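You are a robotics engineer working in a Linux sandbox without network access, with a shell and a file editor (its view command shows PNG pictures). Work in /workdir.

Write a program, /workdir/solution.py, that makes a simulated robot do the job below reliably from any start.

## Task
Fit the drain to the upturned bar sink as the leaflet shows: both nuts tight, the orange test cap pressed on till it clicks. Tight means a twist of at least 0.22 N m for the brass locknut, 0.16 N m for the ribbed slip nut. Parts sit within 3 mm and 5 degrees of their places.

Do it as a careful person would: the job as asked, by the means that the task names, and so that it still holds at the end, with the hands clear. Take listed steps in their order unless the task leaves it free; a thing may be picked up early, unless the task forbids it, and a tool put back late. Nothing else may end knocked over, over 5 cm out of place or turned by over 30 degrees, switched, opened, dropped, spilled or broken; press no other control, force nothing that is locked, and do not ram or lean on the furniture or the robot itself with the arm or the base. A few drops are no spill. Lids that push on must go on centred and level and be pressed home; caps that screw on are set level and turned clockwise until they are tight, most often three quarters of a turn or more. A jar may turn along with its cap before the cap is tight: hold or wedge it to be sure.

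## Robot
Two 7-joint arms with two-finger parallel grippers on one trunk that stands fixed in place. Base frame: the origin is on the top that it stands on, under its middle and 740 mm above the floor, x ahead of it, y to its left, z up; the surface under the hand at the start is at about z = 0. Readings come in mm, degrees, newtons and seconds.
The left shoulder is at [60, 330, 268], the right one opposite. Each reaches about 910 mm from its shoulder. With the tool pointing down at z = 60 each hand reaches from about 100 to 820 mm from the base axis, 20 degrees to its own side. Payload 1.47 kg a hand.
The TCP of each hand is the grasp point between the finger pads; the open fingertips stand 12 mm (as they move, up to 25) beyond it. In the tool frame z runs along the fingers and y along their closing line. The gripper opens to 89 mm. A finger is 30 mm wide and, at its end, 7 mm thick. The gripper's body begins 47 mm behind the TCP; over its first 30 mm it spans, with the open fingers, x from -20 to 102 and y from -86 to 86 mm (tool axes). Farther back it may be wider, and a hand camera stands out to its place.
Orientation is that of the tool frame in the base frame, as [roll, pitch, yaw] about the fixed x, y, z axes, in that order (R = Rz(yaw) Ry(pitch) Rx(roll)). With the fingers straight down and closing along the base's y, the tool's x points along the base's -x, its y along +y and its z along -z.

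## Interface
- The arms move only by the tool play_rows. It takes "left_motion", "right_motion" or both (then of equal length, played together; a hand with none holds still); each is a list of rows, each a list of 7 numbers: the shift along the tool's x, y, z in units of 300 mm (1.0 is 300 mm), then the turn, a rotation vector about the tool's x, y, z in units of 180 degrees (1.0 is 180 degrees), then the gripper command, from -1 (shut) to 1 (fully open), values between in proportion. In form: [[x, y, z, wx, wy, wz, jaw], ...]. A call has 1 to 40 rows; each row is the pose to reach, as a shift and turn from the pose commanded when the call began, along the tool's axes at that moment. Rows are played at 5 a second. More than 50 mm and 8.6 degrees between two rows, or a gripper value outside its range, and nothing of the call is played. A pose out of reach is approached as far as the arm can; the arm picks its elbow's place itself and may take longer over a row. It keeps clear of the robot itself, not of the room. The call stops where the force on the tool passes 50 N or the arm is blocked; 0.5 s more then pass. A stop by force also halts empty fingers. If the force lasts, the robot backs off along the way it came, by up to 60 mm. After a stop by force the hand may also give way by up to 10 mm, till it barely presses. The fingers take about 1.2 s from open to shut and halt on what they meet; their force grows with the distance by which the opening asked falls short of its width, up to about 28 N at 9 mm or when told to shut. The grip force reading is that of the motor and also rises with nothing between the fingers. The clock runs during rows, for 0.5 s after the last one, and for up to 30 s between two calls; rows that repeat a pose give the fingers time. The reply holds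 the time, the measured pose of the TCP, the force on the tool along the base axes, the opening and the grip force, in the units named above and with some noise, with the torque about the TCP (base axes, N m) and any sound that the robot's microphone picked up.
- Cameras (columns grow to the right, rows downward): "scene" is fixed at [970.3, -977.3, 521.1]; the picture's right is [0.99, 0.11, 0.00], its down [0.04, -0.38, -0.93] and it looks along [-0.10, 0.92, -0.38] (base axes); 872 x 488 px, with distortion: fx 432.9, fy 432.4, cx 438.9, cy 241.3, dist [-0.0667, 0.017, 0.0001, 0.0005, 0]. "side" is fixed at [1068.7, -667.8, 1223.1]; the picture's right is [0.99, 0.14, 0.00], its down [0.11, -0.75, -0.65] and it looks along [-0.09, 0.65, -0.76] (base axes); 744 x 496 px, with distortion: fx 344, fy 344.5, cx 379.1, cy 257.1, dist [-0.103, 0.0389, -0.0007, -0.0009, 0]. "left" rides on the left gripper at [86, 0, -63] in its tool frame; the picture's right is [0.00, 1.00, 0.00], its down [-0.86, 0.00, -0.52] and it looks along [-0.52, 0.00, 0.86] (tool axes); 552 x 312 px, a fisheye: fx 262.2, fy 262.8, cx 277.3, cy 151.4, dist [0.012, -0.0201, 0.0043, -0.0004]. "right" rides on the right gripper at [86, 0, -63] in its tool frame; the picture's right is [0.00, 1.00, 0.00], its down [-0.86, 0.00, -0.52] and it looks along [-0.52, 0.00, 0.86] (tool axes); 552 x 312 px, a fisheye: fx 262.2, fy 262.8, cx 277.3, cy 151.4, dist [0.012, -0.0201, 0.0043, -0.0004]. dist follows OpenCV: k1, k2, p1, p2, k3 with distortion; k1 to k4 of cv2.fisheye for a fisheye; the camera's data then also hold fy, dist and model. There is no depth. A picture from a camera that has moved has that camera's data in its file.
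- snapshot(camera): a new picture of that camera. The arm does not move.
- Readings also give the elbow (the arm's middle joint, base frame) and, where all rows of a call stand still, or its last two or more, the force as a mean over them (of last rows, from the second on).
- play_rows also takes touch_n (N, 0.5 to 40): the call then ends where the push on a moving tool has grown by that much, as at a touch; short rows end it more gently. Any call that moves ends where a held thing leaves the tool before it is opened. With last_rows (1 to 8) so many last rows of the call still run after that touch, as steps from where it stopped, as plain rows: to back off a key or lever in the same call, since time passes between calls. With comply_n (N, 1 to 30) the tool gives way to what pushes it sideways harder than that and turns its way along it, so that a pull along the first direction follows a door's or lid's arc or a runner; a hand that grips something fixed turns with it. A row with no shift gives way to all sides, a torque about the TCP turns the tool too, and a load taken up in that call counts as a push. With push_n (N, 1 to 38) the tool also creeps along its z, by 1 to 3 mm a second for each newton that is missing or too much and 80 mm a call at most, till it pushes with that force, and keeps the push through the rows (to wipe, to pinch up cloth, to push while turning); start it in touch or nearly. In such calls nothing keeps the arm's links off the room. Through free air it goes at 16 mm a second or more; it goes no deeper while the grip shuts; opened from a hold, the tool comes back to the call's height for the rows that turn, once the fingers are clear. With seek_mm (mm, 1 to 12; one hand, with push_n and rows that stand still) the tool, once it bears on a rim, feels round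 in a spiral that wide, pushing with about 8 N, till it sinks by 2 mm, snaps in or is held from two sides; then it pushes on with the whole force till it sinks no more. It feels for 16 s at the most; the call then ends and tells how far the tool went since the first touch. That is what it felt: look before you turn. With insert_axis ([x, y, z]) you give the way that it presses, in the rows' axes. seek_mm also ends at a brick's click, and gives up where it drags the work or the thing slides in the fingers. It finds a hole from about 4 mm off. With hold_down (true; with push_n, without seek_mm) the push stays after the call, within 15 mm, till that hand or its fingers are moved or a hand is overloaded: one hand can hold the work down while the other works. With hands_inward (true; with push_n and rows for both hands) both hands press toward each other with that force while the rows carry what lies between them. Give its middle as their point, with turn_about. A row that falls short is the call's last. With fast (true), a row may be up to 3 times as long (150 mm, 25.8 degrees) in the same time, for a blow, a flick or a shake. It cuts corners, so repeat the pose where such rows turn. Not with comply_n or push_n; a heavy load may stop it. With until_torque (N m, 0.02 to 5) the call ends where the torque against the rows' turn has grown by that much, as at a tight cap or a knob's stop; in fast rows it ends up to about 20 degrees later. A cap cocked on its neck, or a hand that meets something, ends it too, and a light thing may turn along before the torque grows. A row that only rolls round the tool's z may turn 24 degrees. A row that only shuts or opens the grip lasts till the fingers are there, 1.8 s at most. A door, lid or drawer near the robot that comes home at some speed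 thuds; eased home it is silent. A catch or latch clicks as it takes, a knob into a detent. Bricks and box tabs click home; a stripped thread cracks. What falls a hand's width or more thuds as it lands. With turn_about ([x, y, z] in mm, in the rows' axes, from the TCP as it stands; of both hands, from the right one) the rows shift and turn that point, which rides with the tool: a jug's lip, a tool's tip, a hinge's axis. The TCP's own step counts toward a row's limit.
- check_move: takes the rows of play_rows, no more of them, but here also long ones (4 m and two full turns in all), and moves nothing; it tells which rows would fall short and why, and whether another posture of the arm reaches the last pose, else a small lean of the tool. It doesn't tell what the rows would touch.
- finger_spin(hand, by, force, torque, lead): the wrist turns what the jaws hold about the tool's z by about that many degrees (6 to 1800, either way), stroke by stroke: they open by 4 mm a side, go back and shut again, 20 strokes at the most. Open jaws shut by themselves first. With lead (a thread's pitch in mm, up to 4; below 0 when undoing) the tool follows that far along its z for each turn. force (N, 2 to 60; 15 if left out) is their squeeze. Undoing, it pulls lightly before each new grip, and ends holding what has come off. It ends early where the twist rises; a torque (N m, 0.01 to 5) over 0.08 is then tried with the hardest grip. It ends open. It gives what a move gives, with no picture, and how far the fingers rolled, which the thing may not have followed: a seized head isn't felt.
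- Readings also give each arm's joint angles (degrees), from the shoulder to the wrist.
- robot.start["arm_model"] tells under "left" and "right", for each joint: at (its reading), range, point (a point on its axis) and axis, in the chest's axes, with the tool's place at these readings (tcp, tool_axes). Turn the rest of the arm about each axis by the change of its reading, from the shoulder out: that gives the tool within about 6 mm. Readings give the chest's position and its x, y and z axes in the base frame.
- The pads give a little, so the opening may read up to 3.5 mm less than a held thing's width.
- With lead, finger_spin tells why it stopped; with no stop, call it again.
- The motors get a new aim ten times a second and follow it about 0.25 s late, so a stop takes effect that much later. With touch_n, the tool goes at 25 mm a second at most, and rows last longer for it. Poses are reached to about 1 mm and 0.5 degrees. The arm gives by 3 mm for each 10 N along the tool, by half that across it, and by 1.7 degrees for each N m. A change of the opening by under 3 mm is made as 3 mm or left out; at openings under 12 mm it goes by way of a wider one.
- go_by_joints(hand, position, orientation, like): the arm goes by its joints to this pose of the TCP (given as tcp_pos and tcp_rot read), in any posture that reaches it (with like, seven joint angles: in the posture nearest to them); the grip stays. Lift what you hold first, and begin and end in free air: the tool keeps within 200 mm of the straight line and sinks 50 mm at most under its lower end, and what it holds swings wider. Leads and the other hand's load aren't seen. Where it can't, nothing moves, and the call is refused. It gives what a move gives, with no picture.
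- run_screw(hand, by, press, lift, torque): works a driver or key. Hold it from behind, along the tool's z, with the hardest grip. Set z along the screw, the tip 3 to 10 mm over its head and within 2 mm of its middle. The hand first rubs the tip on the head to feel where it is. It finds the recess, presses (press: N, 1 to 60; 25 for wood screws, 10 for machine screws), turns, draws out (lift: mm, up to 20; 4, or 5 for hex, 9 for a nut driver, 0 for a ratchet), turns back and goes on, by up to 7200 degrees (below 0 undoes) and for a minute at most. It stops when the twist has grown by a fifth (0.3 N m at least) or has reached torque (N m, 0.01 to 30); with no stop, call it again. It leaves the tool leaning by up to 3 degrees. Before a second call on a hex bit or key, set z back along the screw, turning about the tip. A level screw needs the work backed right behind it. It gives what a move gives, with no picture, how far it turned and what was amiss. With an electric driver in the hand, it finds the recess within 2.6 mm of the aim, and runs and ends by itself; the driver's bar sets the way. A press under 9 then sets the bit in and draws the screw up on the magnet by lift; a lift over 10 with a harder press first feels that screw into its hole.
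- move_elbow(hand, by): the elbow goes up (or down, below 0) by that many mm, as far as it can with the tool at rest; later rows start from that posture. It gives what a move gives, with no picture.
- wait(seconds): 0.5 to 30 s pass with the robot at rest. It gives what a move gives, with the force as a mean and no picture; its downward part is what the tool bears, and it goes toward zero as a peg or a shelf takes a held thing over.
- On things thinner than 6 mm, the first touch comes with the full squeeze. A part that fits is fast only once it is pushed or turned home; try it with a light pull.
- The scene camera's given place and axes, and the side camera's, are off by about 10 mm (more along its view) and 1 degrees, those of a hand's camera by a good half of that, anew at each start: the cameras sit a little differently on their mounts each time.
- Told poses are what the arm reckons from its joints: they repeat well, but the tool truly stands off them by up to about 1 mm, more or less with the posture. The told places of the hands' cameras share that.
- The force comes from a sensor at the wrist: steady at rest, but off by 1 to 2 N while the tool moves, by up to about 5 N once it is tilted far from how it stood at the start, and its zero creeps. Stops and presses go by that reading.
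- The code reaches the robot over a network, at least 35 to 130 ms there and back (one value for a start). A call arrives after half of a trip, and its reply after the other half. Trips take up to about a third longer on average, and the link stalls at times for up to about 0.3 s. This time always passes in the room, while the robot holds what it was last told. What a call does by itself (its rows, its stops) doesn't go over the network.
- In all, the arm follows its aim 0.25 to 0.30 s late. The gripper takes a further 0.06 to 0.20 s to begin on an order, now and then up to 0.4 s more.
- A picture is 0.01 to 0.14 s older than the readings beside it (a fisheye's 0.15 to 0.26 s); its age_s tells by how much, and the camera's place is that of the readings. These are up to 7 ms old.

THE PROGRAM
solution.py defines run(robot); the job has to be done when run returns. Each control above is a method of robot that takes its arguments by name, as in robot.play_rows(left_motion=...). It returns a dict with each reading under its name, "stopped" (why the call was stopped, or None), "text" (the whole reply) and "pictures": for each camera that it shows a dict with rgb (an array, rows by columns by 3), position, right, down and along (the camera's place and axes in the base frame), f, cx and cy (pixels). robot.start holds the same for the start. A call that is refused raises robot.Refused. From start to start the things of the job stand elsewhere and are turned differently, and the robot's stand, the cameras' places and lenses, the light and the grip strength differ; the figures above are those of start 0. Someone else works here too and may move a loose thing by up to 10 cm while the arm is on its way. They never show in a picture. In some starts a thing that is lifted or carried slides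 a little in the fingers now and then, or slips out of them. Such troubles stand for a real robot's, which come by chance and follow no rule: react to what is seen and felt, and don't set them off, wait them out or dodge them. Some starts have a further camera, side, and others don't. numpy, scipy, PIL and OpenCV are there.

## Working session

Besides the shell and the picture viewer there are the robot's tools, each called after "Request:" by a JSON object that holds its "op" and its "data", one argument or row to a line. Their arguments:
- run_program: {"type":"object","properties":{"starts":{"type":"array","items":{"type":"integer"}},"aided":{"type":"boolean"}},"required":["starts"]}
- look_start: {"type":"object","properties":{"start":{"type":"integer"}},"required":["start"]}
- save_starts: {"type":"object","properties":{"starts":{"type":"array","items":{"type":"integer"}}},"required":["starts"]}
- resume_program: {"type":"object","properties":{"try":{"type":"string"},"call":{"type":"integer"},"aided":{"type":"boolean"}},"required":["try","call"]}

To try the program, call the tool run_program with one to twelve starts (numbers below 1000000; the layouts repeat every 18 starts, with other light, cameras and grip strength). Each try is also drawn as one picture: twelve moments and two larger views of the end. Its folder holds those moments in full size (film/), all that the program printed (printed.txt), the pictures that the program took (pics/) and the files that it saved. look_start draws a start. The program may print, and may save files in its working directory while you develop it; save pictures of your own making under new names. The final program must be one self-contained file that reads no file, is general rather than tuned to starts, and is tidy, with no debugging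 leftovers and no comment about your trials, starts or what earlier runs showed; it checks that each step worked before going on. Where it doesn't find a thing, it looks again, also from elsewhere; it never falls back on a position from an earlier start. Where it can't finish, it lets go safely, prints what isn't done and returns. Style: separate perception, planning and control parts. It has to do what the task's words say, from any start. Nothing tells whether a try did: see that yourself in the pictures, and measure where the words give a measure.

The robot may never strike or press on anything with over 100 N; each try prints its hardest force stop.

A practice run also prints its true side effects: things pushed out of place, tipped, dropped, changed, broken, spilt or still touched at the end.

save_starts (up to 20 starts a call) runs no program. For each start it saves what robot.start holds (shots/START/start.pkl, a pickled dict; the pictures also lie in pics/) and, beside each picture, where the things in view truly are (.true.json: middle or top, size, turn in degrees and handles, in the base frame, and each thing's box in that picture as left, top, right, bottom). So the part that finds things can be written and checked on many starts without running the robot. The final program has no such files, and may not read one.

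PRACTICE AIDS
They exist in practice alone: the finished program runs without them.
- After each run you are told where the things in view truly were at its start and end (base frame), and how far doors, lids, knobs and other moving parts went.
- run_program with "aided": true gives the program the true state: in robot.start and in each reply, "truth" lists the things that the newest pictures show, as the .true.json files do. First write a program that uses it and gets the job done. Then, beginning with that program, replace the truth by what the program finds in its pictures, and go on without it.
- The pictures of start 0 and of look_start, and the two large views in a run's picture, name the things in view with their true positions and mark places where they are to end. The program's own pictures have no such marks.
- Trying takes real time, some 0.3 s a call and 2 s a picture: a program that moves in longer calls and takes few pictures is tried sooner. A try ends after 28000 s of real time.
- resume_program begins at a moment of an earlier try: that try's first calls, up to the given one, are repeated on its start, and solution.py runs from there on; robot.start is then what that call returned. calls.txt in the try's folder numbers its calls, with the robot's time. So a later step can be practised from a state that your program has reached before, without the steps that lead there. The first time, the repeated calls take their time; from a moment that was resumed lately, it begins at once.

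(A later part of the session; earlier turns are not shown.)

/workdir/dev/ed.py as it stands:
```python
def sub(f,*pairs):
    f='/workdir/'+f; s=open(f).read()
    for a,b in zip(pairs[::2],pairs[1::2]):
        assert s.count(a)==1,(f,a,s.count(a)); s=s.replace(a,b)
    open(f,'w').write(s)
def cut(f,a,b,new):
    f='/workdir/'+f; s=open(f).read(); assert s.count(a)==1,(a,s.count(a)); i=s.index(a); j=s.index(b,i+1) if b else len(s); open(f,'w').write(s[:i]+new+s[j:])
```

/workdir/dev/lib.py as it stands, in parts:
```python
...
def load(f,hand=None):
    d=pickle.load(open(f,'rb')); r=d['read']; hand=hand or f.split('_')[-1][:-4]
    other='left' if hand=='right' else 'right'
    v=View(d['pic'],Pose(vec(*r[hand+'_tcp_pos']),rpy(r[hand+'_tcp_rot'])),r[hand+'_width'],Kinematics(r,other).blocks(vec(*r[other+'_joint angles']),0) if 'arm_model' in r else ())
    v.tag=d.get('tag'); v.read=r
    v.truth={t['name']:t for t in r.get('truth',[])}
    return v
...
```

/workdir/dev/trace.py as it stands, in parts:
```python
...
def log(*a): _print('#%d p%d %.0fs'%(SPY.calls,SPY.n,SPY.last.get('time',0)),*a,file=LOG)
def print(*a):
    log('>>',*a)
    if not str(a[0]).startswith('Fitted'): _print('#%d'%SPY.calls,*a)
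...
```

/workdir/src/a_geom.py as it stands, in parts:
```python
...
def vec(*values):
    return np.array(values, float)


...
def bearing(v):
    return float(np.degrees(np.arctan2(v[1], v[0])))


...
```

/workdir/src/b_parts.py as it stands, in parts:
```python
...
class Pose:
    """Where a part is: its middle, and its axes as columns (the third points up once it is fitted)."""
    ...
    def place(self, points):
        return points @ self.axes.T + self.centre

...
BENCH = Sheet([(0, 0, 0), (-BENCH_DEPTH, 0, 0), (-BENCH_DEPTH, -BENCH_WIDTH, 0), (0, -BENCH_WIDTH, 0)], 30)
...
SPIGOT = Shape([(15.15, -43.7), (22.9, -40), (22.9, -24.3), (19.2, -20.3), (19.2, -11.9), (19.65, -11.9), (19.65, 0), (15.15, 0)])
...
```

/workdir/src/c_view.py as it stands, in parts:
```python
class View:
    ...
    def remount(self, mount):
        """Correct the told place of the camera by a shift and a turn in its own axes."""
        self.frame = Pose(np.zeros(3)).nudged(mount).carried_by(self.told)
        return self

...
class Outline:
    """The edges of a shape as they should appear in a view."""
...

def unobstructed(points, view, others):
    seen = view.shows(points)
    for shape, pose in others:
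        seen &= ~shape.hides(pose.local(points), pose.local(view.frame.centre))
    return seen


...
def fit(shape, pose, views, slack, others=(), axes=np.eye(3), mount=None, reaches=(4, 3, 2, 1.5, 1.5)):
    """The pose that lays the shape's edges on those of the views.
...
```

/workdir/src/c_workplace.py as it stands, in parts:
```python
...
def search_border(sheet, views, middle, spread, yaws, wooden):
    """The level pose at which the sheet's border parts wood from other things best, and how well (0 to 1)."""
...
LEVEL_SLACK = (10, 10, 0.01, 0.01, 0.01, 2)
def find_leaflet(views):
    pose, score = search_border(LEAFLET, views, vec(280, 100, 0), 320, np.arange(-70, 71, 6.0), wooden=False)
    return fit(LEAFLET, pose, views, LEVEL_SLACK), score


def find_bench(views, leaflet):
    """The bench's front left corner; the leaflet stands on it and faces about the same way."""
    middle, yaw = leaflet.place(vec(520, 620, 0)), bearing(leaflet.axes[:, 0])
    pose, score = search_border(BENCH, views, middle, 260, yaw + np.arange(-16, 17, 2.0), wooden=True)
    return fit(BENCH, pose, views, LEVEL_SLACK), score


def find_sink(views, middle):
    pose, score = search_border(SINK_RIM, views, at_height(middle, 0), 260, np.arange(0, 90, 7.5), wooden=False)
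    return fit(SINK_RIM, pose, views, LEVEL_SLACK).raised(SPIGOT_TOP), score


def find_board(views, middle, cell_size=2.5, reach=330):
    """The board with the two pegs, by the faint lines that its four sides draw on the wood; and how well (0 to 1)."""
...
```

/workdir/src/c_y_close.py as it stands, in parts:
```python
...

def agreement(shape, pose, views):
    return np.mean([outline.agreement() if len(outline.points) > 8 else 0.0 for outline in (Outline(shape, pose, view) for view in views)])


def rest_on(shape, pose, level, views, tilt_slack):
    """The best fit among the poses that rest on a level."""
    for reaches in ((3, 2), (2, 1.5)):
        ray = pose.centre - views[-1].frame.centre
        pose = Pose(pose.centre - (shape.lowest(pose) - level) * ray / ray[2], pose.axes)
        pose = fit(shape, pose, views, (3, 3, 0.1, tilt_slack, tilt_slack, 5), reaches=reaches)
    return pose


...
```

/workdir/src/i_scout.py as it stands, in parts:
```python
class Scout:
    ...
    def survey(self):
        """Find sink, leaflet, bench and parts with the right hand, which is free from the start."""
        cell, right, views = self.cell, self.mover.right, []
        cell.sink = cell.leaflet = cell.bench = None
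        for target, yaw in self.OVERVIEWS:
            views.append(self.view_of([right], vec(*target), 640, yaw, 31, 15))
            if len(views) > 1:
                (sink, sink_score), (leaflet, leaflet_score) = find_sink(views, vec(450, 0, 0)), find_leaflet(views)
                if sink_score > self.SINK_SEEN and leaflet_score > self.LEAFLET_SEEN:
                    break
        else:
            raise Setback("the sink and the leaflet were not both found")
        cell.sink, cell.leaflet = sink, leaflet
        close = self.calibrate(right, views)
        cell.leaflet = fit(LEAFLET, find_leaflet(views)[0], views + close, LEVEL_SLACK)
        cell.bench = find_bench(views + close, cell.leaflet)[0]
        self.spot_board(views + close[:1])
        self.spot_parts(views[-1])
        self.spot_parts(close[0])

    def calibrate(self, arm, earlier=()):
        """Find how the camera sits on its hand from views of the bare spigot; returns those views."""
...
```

View /workdir/pics/m.png

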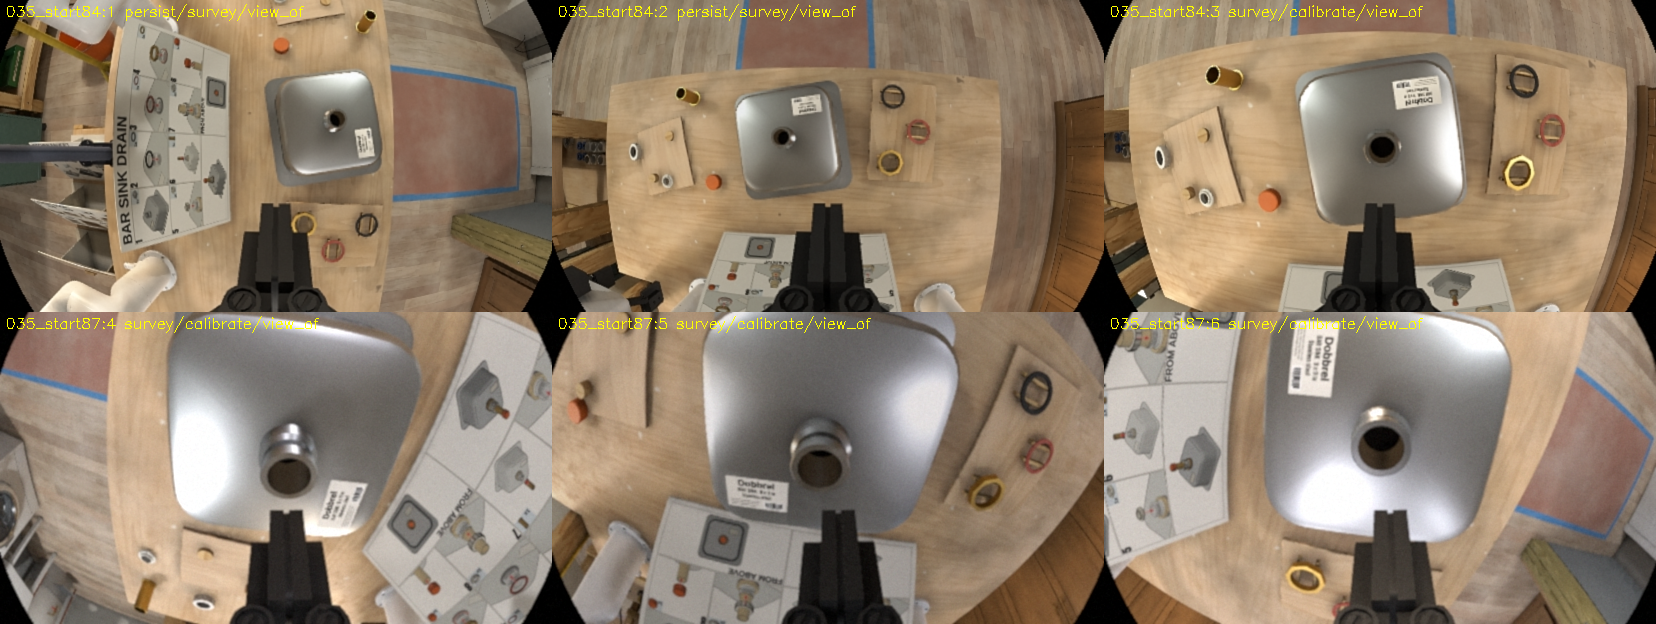

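```bash
cd /workdir; cat > dev/b1.py <<'E'
exec(open('/workdir/dev/v.py').read())
import os
runs=[os.path.basename(d) for d in sorted(glob.glob('runs/0[23]*')) if os.path.exists(d+'/log.txt') and 'find_bench' in open(d+'/log.txt').read()]
for run in runs[int(sys.argv[1])::2]:
    fs=sorted(glob.glob(f'runs/{run}/p_*right.pkl'))
    ds=[pickle.load(open(f,'rb')) for f in fs[:10]]
    n=next((i for i,d in enumerate(ds) if d['mount'] is not None),None)
    views=[load(f) for f in fs[:min(n or 6,6)]]
    if n is None: mount,_=calibrate(views,Pose(*ds[-1]['state']['sink']))
    else: mount=ds[n]['mount']
    for v in views: v.remount(mount)
    leaflet=find_leaflet(views)[0]
    pose,s=find_bench(views,leaflet); t=time.time()
    ys=np.arange(-300,301,4.0)
    sc=np.array([agreement(BENCH,Pose(pose.place(vec(0,y,0)),pose.axes),views) for y in ys]); b=sc.argmax()
    far=np.abs(ys-ys[b])>25
    print(run,pose.centre,'->',pose.place(vec(0,ys[b],0)),'%.3f second %.3f at %d median %.3f'%(sc[b],sc[far].max(),ys[far][sc[far].argmax()]-ys[b],np.median(sc)),'%.1fs'%(time.time()-t),flush=True)
E
python dev/b1.py 0 > /tmp/a0 & python dev/b1.py 1 > /tmp/a1; wait; cat /tmp/a0 /tmp/a1
```

```text
024_start0 [697.96 654.82   0.  ] -> [697.96 654.82   0.  ] 0.634 second 0.435 at -232 median 0.385 1.1s
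026_start19 [698.46 654.82   0.  ] -> [698.46 654.82   0.  ] 0.587 second 0.423 at -252 median 0.364 1.2s
026_start25 [698.05 657.01   0.  ] -> [698.05 657.01   0.  ] 0.614 second 0.391 at -232 median 0.347 1.3s
027_start37 [695.86 656.97  -0.  ] -> [695.86 656.97  -0.  ] 0.656 second 0.434 at -136 median 0.385 1.2s
027_start39 [699.44 655.32   0.  ] -> [699.44 655.32   0.  ] 0.572 second 0.402 at -140 median 0.359 1.2s
027_start41 [698.79 653.47   0.  ] -> [698.79 653.47   0.  ] 0.471 second 0.353 at -232 median 0.308 1.2s
027_start44 [697.75 562.01   0.  ] -> [697.54 658.01   0.  ] 0.563 second 0.426 at -236 median 0.360 1.3s
033_start55 [697.89 652.61   0.  ] -> [697.89 652.61   0.  ] 0.544 second 0.401 at -220 median 0.337 1.2s
033_start58 [1028.86  323.37    0.  ] -> [1028.86  323.37    0.  ] 0.419 second 0.329 at 144 median 0.299 1.1s
033_start61 [699.09 652.05   0.  ] -> [699.09 652.05   0.  ] 0.549 second 0.402 at -232 median 0.336 1.2s
033_start63 [700.56 656.28   0.  ] -> [700.56 656.28   0.  ] 0.604 second 0.411 at -168 median 0.368 1.0s
034_start72 [697.87 657.1    0.  ] -> [697.87 657.1    0.  ] 0.622 second 0.419 at -236 median 0.358 1.1s
034_start78 [697.74 653.58   0.  ] -> [697.74 653.58   0.  ] 0.636 second 0.450 at -232 median 0.392 1.6s
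035_start84 [699. 524.   0.] -> [698.87 708.     0.  ] 0.603 second 0.424 at -256 median 0.374 1.2s
035_start86 [699.14 706.64  -0.  ] -> [699.14 706.64  -0.  ] 0.637 second 0.437 at -88 median 0.390 1.2s
025_start0 [696.74 654.32   0.  ] -> [696.74 654.32   0.  ] 0.617 second 0.430 at -48 median 0.383 1.1s
026_start20 [701.15 701.82   0.  ] -> [701.15 701.82   0.  ] 0.499 second 0.390 at -252 median 0.334 1.2s
026_start28 [699.35 655.21   0.  ] -> [699.35 655.21   0.  ] 0.709 second 0.502 at -228 median 0.444 1.3s
027_start38 [698.28 705.4    0.  ] -> [698.28 705.4    0.  ] 0.658 second 0.456 at -152 median 0.411 1.2s
027_start40 [1032.59  321.98    0.  ] -> [1032.59  321.98    0.  ] 0.440 second 0.299 at 168 median 0.267 1.2s
027_start43 [701.51 653.57   0.  ] -> [701.51 653.57   0.  ] 0.575 second 0.421 at -232 median 0.367 1.2s
027_start46 [695.76 659.56   0.  ] -> [695.76 659.56   0.  ] 0.591 second 0.426 at -232 median 0.369 1.2s
033_start57 [699.29 652.17   0.  ] -> [699.29 652.17   0.  ] 0.536 second 0.363 at -236 median 0.309 1.3s
033_start59 [700.58 655.08   0.  ] -> [700.58 655.08   0.  ] 0.486 second 0.355 at -232 median 0.305 1.1s
033_start62 [697.87 652.71   0.  ] -> [697.86 656.71   0.  ] 0.465 second 0.353 at -240 median 0.310 1.2s
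033_start64 [696.56 657.2    0.  ] -> [696.56 657.2    0.  ] 0.640 second 0.427 at -240 median 0.382 1.0s
034_start74 [698.62 615.57   0.  ] -> [698.56 707.57  -0.  ] 0.621 second 0.440 at -208 median 0.392 1.1s
034_start83 [699.24 655.16   0.  ] -> [699.24 655.16   0.  ] 0.570 second 0.399 at -256 median 0.349 1.4s
035_start85 [698.59 655.23   0.  ] -> [698.59 655.23   0.  ] 0.601 second 0.413 at -228 median 0.361 1.2s
035_start87 [699.54 642.09  -0.  ] -> [699.54 642.09  -0.  ] 0.393 second 0.275 at 32 median 0.219 1.1s
```

```bash
cd /workdir; python - <<'E'
exec(open('dev/ed.py').read())
cut('src/c_y_close.py','def agreement(shape','def rest_on','')
sub('src/c_view.py','def unobstructed(','''def agreement(shape, pose, views):
    outlines = [Outline(shape, pose, view) for view in views]
    return np.mean([outline.agreement() if len(outline.points) > 8 else 0.0 for outline in outlines])


def unobstructed(''')
cut('src/c_workplace.py','def find_bench(','def find_sink(','''def find_bench(views, leaflet):
    """The bench's front left corner; the leaflet stands on it and faces about the same way.

    The floor and the cupboards beside it may be of wood too, so its two ends are found by their edges alone.
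    """
    middle, yaw = leaflet.place(vec(520, 620, 0)), bearing(leaflet.axes[:, 0])
    rough = search_border(BENCH, views, middle, 260, yaw + np.arange(-16, 17, 2.0), wooden=True)[0]
    rough = fit(BENCH, rough, views, LEVEL_SLACK)
    shifted = [Pose(rough.place(vec(0, y, 0)), rough.axes) for y in range(-400, 401, 4)]
    return fit(BENCH, max(shifted, key=lambda pose: agreement(BENCH, pose, views)), views, LEVEL_SLACK)


''')
sub('src/i_scout.py','find_bench(views + close, cell.leaflet)[0]','find_bench(views + close, cell.leaflet)')
E
head -40 runs/035_start87/log.txt | cut -c1-200; grep -h "sight_stack\|sight_again\|sight_held\|sight_on_stack" runs/035_start87/log.txt | cut -c1-170 | head -50
```

```text
#3 p0 5s start right c4/0 q[ 81 -17 -42  86  13  87 -50] [400.  -39.5 541.7] t149.0 y90 
#8 p1 12s start right c3/0 q[ 82  -8 -27  82 -28  86  51] [440.5 -20.  541.7] t149.0 y0 
#10 p2 13s find_sink ([480.    4.1 140. ] t0.0 y12, 0.56) 
#10 p2 13s find_leaflet ([184.1 -15.5  -0. ] t0.0 y7, 0.46) 
#11 p2 15s start right c1/0 q[ 68  -5 -21 109 -22  60  55] [464.5   4.1 345.1] t156.0 y0 
#14 p3 18s start right c2/0 q[ 58  13 -23 101   5  68 104] [484.3  -7.5 239.6] t180.0 y-70 
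#20 p4 25s start right c1/0 q[ 57  16 -22  96   6  69  14] [491.6   8.3 239.6] t180.0 y20 
#27 p5 32s start right c2/0 q[ 53  10 -21 104  17  65 -85] [483.   -4.1 240. ] t168.0 y110 
#29 p6 33s calibrate ([-4.5 -2.   1.1 -0.4 -0.2  0.2], [473.   14.6 140. ] t0.0 y12) 
#29 p6 33s >> Setback: the spigot was not found.
#30 p6 36s start right c3/0 q[ 81 -17 -42  86  13  87 -50] [400.  -39.5 541.7] t149.0 y90 
#34 p7 40s start right c3/0 q[ 82  -8 -27  82 -28  86  51] [440.5 -20.  541.7] t149.0 y0 
#36 p8 42s find_sink ([480.2   3.9 140. ] t0.0 y13, 0.56) 
#36 p8 42s find_leaflet ([186.7 -20.1  -0. ] t0.0 y7, 0.47) 
#37 p8 44s start right c1/0 q[ 80  -6 -33 109 -24  61  56] [464.6   3.9 345.1] t156.0 y0 
#40 p9 47s start right c2/0 q[ 71  14 -37 100   9  68 101] [484.4  -7.7 239.6] t180.0 y-70 
#46 p10 53s start right c1/0 q[ 69  18 -36  96  11  70  11] [491.7   8.1 239.6] t180.0 y20 
#53 p11 61s start right c2/0 q[ 63  11 -33 104  20  65 -87] [483.1  -4.2 240. ] t168.0 y110 
#55 p12 62s calibrate ([-2.2 -1.7 12.2 -0.6 -0.5  0.2], [471.7  13.2 140. ] t0.0 y13) 
#55 p12 62s find_leaflet ([180.4 -15.1   0. ] t0.0 y6, 0.64) 
#55 p12 62s find_bench ([691.7 655.8   0. ] t0.0 y1, 0.29) 
#55 p12 62s find_board ([457.  331.4  -0. ] t0.0 y93, 0.63) 
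#55 p12 62s note_loose  cap[365 395  14]2 knut[ 443 -250   27]1 sket[ 602 -232   23]0 ring[ 530 -309   22]0 iece[621 494  22]96  nut[485 479  20]18 sher[622 371  10]4 
#55 p12 62s note_loose  cap[365 395  14]2 knut[ 443 -250   27]1 sket[ 602 -232   23]0 ring[ 530 -309   22]0 iece[621 494  22]96  nut[485 479  20]18 sher[622 371  10]4 
#55 p12 62s leaflet_shift [  5.5 -49.7   0. ] 
#59 p12 74s start right c4/0 q[ 59 -54  32 138  -3  83 -15] [ 132.8 -113.   270.5] t150.7 y96 
#61 p12 80s feel False right [127.6 -63.8 269.9] F[0.3 0.2 0.1] w40.0 short 0.8 
#62 p12 82s pinch_leaflet right [127.7 -63.7 270.1] F[0.3 0.3 0.3] w3.2 
#63 p12 84s slide_leaflet right [ 132.5 -113.   270. ] F[-0.5  1.2 -0.1] w3.2 
#80 p12 106s slide_leaflet right [127.4 -62.6 269.9] F[ 0.2  0.5 -0.1] w3.2 
#84 p12 114s start left c22/6 q[-121   -5  159   96   -6   71   39] [499.2  13.2 343.9] t168.0 y0 
#91 p13 123s start left c12/0 q[-117  -10  151  105    5   67  103] [476.   24.7 239.6] t180.0 y70 
#96 p14 129s start left c9/0 q[-118  -13  153  101    6   68   13] [483.3   9.  239.6] t180.0 y-20 
#103 p15 136s start left c12/0 q[-132   -7  163  108   15   64  -85] [474.7  21.3 240. ] t168.0 y-110 
#105 p16 138s calibrate ([-8.   1.5 -5.9 -0.4 -0.5  0.1], [472.5  12.5 140. ] t0.0 y13) 
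#105 p16 138s note_loose  cap[365 395  14]2 knut[ 443 -250   27]1 sket[ 602 -232   23]0 ring[ 530 -309   22]0 iece[621 494  22]96  nut[485 479  20]18 sher[622 371  10]4 
#107 p16 144s park True left 
#111 p16 150s start right c7/0 q[ 29  25 -23  97  11  60 -88] [ 626.3 -231.9   46.3] t179.9 y91 
#114 p17 153s sight_again rubber gasket [ 599.3 -233.5   23. ] t0.0 y0 s=1.29| err [-0.7  0.5 -0. ] t0 y95.0 
#114 p17 153s look_closer [ 599.3 -233.5   23. ] t0.0 y0 
#114 p17 153s sight_again rubber gasket [ 599.3 -233.5   23. ] t0.0 y0 s=1.29| err [-0.7  0.5 -0. ] t0 y95.0 
#120 p18 158s sight_again rubber gasket [ 599.9 -233.2   23. ] t0.0 y0 s=1.42| err [-0.1  0.8  0. ] t0 y95.0 
#132 p19 175s sight_held rubber gasket from [ -0.5 -24.2  17.2] ax0.1 to [ -0.2 -24.8  18.4] t178.6 y95 s=1.63 ax1.3 | err [-0.4 -0.7  0.9] t0 
#137 p20 182s sight_held rubber gasket from [ -0.2 -24.8  18.4] ax1.3 to [ -0.4 -24.3  17.1] t179.8 y95 s=1.71 ax-0.0 | err [ 0.1  0.6 -0.4] t1 
#137 p20 182s sight_stack [471.5  13.1 140. ] t0.0 y13 s=0.55| err [-0.5  0.1  0. ] t0 y-79.0 
#148 p21 193s sight_stack [471.7  13.5 140. ] t0.0 y13 s=0.55| err [-0.3  0.5  0. ] t0 y-79.0 
#148 p21 193s sight_on_stack rubber gasket [471.4  14.  102.2] t0.2 y-95 s=1.61| err [-0.6  0.   0.2] t0 y-1.0 
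#152 p22 200s sight_again friction ring [ 526.3 -310.2   22. ] t0.0 y-0 s=1.64| err [-0.7 -0.2  0. ] t0 y95.0 
#158 p23 205s sight_again friction ring [ 525.8 -310.2   22. ] t0.0 y-0 s=1.63| err [-1.2 -0.2  0. ] t0 y95.0 
#168 p24 219s sight_held friction ring from [-0.3 -0.  14.1] ax-0.4 to [-0.2  1.3 14.1] t179.4 y-84 s=1.67 ax-0.5 | err [-0.5  0.6  0.2] t0 
#181 p27 238s sight_again friction ring [ 522.5 -127.3    1.7] t2.8 y0 s=1.57| err [-0.5  0.7 -0.3] t3 y178.0 
#205 p28 282s sight_again friction ring [ 529.9 -163.1    1. ] t0.0 y0 s=1.52| err [-1.1 -0.1 -0. ] t0 y178.0 
#208 p29 285s sight_again friction ring [ 529.7 -162.6    1. ] t0.0 y0 s=1.52| err [-1.3  0.4 -0. ] t0 y178.0 
#222 p30 308s sight_again friction ring [ 543.6 -161.9    1. ] t0.0 y0 s=1.65| err [-0.4  0.1  0. ] t0 y-179.0 
#228 p31 313s sight_again friction ring [ 543.5 -162.     1. ] t0.0 y0 s=1.62| err [-0.5  0.   0. ] t0 y-179.0 
#255 p34 352s sight_stack [471.7  13.5 140. ] t0.0 y12 s=0.57| err [-0.3  0.5  0. ] t0 y-79.0 
#262 p36 366s sight_again friction ring [ 543.3 -162.3    1. ] t0.0 y-0 s=1.63| err [-0.7 -0.3  0. ] t0 y-179.0 
#266 p37 370s sight_again friction ring [ 543. -162.    1.] t0.0 y-0 s=1.56| err [-1. -0.  0.] t0 y-179.0 
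#282 p38 394s sight_again friction ring [ 555.3 -161.     1. ] t0.0 y0 s=1.68| err [-0.7 -0.  -0. ] t0 y-176.0 
#285 p39 397s sight_again friction ring [ 555.1 -161.1    1. ] t0.0 y-0 s=1.64| err [-0.9 -0.1  0. ] t0 y-176.0 
#299 p40 416s sight_again friction ring [ 555.  -161.5    1. ] t0.0 y0 s=1.65| err [-1.  -0.5  0. ] t0 y-176.0 
#305 p41 421s sight_again friction ring [ 554.7 -161.2    1. ] t0.0 y0 s=1.62| err [-1.3 -0.2  0. ] t0 y-176.0 
#332 p44 459s sight_stack [471.9  13.4 140. ] t0.0 y12 s=0.59| err [-0.1  0.4  0. ] t0 y-79.0 
#339 p46 471s sight_again friction ring [ 555.3 -161.8    1. ] t0.0 y0 s=1.64| err [-0.7 -0.8 -0. ] t0 y-176.0 
#345 p47 477s sight_again friction ring [ 554.8 -161.5    1. ] t0.0 y0 s=1.61| err [-1.2 -0.5 -0. ] t0 y-176.0 
#362 p48 501s sight_again friction ring [ 580.7 -158.8    1. ] t0.0 y0 s=1.68| err [-0.3  0.2 -0. ] t0 y-175.0 
#368 p49 507s sight_again friction ring [ 580.9 -159.2    1. ] t0.0 y-0 s=1.64| err [-0.1 -0.2  0. ] t0 y-175.0 
#382 p50 525s sight_again friction ring [ 580.5 -159.5    1. ] t0.0 y0 s=1.62| err [-0.5 -0.5 -0. ] t0 y-175.0 
#386 p51 530s sight_again friction ring [ 580.  -159.2    1. ] t0.0 y-0 s=1.63| err [-1.  -0.2  0. ] t0 y-175.0 
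#410 p54 567s sight_stack [471.9  13.3 140. ] t0.0 y12 s=0.57| err [-0.1  0.3  0. ] t0 y-79.0 
#418 p56 579s sight_again friction ring [ 601.  -161.3    1. ] t0.0 y0 s=1.40| err [ 0.  -0.3 -0. ] t0 y-174.0 
#423 p57 584s sight_again friction ring [ 600.6 -160.8    1. ] t0.0 y0 s=1.57| err [-0.4  0.2 -0. ] t0 y-174.0 
#440 p58 609s sight_again friction ring [ 609.  -158.2    1. ] t0.0 y-0 s=1.69| err [-1.  -0.2  0. ] t0 y-174.0 
#446 p59 614s sight_again friction ring [ 608.8 -157.5    1. ] t0.0 y-0 s=1.64| err [-1.2  0.5  0. ] t0 y-174.0 
#462 p60 636s sight_again friction ring [ 609.5 -157.8    1. ] t0.0 y-0 s=1.72| err [-0.5  0.2  0. ] t0 y-174.0 
#468 p61 641s sight_again friction ring [ 609.3 -158.     1. ] t0.0 y-0 s=1.65| err [-0.7  0.   0. ] t0 y-174.0 
#492 p64 676s sight_stack [471.7  13.4 140. ] t0.0 y12 s=0.58| err [-0.3  0.4  0. ] t0 y-79.0 
#499 p66 688s sight_again friction ring [ 609.  -158.4    1. ] t0.0 y-0 s=1.71| err [-1.  -0.4 -0. ] t0 y-174.0 
#503 p67 692s sight_again friction ring [ 608.9 -157.9    1. ] t0.0 y0 s=1.66| err [-1.1  0.1 -0. ] t0 y-174.0 
#521 p68 717s sight_again friction ring [ 626.2 -159.6    1. ] t0.0 y0 s=1.67| err [0.2 0.4 0. ] t0 y-174.0 
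#527 p69 723s sight_again friction ring [ 626.  -159.7    1. ] t0.0 y0 s=1.63| err [0.  0.3 0. ] t0 y-174.0 
#539 p70 739s sight_again friction ring [ 626.  -159.8    1. ] t0.0 y0 s=1.68| err [-0.   0.2  0. ] t0 y-174.0 
#542 p71 743s sight_again friction ring [ 625.6 -159.6    1. ] t0.0 y0 s=1.56| err [-0.4  0.4 -0. ] t0 y-174.0 
```

```bash
cd /workdir; cat > dev/b2.py <<'E'
exec(open('/workdir/dev/v.py').read())
import os
runs=[os.path.basename(d) for d in sorted(glob.glob('runs/0[23]*')) if os.path.exists(d+'/log.txt') and 'find_bench' in open(d+'/log.txt').read()][2:]
def ag(views,sink): return np.array([Outline(SPIGOT,sink,v).agreement() for v in views[-4:]])
for run in runs[int(sys.argv[1])::2]:
    fs=sorted(glob.glob(f'runs/{run}/p_*right.pkl'))[:6]
    ds=[pickle.load(open(f,'rb')) for f in fs]
    views=[load(f) for f in fs]
    sink0=Pose(*ds[-1]['state']['sink'])
    mount,sink=calibrate(views,sink0); out='%s %s %s %.3f'%(run[4:],mount.round(1),sink.centre[:2].round(1),ag(views,sink).mean())
    for dz in (0,-8,8):
        m=mount.copy(); m[2]+=dz
        for v in views: v.remount(m)
        s=sink
        for k in range(2): s=fit(SPIGOT,s,views,(5,5,.01,.01,.01,.01),mount=m)
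        out+=' | z%.1f %s %.3f'%(m[2],(s.centre-sink.centre)[:2].round(1),ag(views,s).mean())
    print(out,flush=True)
E
python dev/b2.py 0 > /tmp/a0 & python dev/b2.py 1 > /tmp/a1; wait; cat /tmp/a0 /tmp/a1 | sed 's/  */ /g'
```

```text
start19 [-3.9 -0.6 -1.1 -0.3 0.2 -0.1] [478.6 4.6] 0.665 | z-1.1 [ 0. -0.] 0.665 | z-1.1 [ 0. -0.] 0.665 | z-1.1 [ 0. -0.] 0.665
start25 [ 0.4 -0.5 2.2 -0.2 0.6 0. ] [515.7 10.2] 0.629 | z2.2 [ 0. -0.] 0.629 | z2.2 [ 0. -0.] 0.629 | z2.2 [ 0. -0.] 0.629
start37 [-0.7 -0.7 -2.2 0.6 0.9 0.3] [480.5 3.7] 0.664 | z-2.2 [-0. -0.] 0.664 | z-2.2 [-0. -0.] 0.664 | z-2.2 [-0. -0.] 0.664
start39 [ 1.2 -2. -4.6 0.3 0.3 -0.1] [496.3 13. ] 0.627 | z-4.6 [0. 0.] 0.627 | z-4.6 [0. 0.] 0.627 | z-4.6 [0. 0.] 0.627
start41 [-7.1 8.6 -7.9 0.6 0.1 0.3] [512. 29.7] 0.604 | z-7.9 [ 0. -0.] 0.605 | z-7.9 [-0. -0.] 0.605 | z-7.9 [-0. 0.] 0.605
start44 [ 1.5 -2.6 -2.2 -0.5 0. -0.1] [497.7 79.6] 0.643 | z-2.2 [-0. 0.] 0.643 | z-2.2 [0. 0.] 0.643 | z-2.2 [0. 0.] 0.643
start55 [-4.7 3. 12.2 -0.6 -0.3 0.3] [479.6 2.8] 0.646 | z12.2 [0. 0.] 0.646 | z12.2 [0. 0.] 0.646 | z12.2 [0. 0.] 0.646
start58 [ 6.1 -1.9 3. -0.2 0.4 -0.2] [419.7 35.5] 0.637 | z3.0 [ 0. -0.] 0.637 | z3.0 [0. 0.] 0.638 | z3.0 [ 0. -0.] 0.637
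start61 [ 4.3 5.8 2.2 -0.8 0.2 -0.1] [515.4 8.6] 0.599 | z2.2 [-0. -0.] 0.599 | z2.2 [-0. -0.] 0.599 | z2.2 [-0. -0.] 0.599
start63 [ 1.9 4.7 16.6 -0.2 0.4 0.2] [497.6 30.6] 0.677 | z16.6 [0. 0.] 0.677 | z16.6 [ 0. -0.] 0.677 | z16.6 [ 0. -0.] 0.677
start72 [ 0.9 1.6 -4.3 -0.8 -0.1 0.3] [492.7 38. ] 0.620 | z-4.3 [ 0. -0.] 0.620 | z-4.3 [ 0. -0.] 0.620 | z-4.4 [ 0. -0.] 0.620
start78 [-1.3 2.3 -3.1 -0. 0.2 0.4] [479.2 40.8] 0.671 | z-3.1 [0. 0.] 0.671 | z-3.1 [0. 0.] 0.671 | z-3.1 [0. 0.] 0.671
start84 [ 0.7 -4.2 1.6 0.4 -0.1 -0.4] [514. 73.5] 0.647 | z1.6 [ 0. -0.] 0.647 | z1.6 [0. 0.] 0.647 | z1.6 [0. 0.] 0.647
start86 [ 1.3 -3.9 6.2 1. 0.1 -0.1] [479.9 107.8] 0.654 | z6.2 [ 0. -0.] 0.654 | z6.2 [-0. -0.] 0.654 | z6.2 [-0. -0.] 0.654
start20 [-1.7 -0.3 -2.1 0.2 0.7 0.1] [493.9 122.3] 0.561 | z-2.1 [-0. 0.] 0.561 | z-2.1 [-0. 0.] 0.561 | z-2.1 [-0. 0.] 0.561
start28 [-5.2 -0.2 1. -0.4 -0.1 0.1] [476.5 28.4] 0.639 | z1.0 [-0. -0.] 0.637 | z1.0 [0. 0.] 0.638 | z1.0 [0. 0.] 0.638
start38 [ 9. -0.8 1.7 -0. 0.8 0.1] [494.2 123.1] 0.646 | z1.7 [0. 0.] 0.646 | z1.7 [-0. 0.] 0.646 | z1.7 [0. 0.] 0.647
start40 [ 2.7 2.7 5.8 0. 0.1 -0.2] [419.3 35.4] 0.622 | z5.8 [-0. 0.] 0.623 | z5.8 [-0. 0.] 0.623 | z5.8 [0. 0.] 0.622
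start43 [ 1.2 1.9 -1.3 0.1 -0.5 0. ] [515.4 9.9] 0.623 | z-1.3 [-0. -0.] 0.624 | z-1.3 [-0. -0.] 0.624 | z-1.3 [-0. -0.] 0.624
start46 [-1.4 -4.2 1.7 0. 0. 0.2] [476.9 30.5] 0.625 | z1.7 [0. 0.] 0.625 | z1.7 [ 0. -0.] 0.625 | z1.7 [-0. -0.] 0.625
start57 [ 5.9 -3. 2.2 -0.3 0.2 -0.5] [495.1 11. ] 0.634 | z2.2 [-0. 0.] 0.634 | z2.2 [-0. 0.] 0.634 | z2.2 [-0. 0.] 0.634
start59 [-0.1 -2.9 -0.1 -0. 0.1 -0.1] [512.8 30.7] 0.554 | z-0.1 [-0. -0.] 0.554 | z-0.1 [ 0. -0.] 0.554 | z-0.1 [-0. 0.] 0.554
start62 [ 3.3 2.1 -4.1 -0.1 0.2 -0.3] [497.4 78.5] 0.592 | z-4.1 [-0. -0.] 0.592 | z-4.1 [-0. -0.] 0.592 | z-4.1 [-0. -0.] 0.592
start64 [ 3.6 -1.7 -10.2 -0.3 0.4 -0.1] [476.8 29.1] 0.643 | z-10.2 [ 0. -0.] 0.643 | z-10.2 [ 0. -0.] 0.643 | z-10.2 [ 0. -0.] 0.643
start74 [ 1.2 -3. -9.1 -0.4 -0.1 -0.1] [493.1 123.8] 0.650 | z-9.1 [-0. -0.] 0.650 | z-9.1 [-0. -0.] 0.650 | z-9.1 [-0. -0.] 0.650
start83 [ 6.7 5.4 -2.8 -0.4 -0.3 -0.1] [490.7 17.9] 0.634 | z-2.8 [0. 0.] 0.634 | z-2.8 [ 0. -0.] 0.634 | z-2.8 [0. 0.] 0.634
start85 [-1.2 0.7 4. -0.7 0.2 -0.1] [497.2 10.1] 0.648 | z4.0 [-0. -0.] 0.648 | z4.0 [-0. -0.] 0.649 | z4.0 [ 0. -0.] 0.649
start87 [-4.5 -2. 1.1 -0.4 -0.2 0.2] [473. 14.6] 0.294 | z12.4 [-1.2 -1.4] 0.570 | z11.5 [-1.1 -1.4] 0.554 | z12.4 [-1.2 -1.4] 0.570
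```

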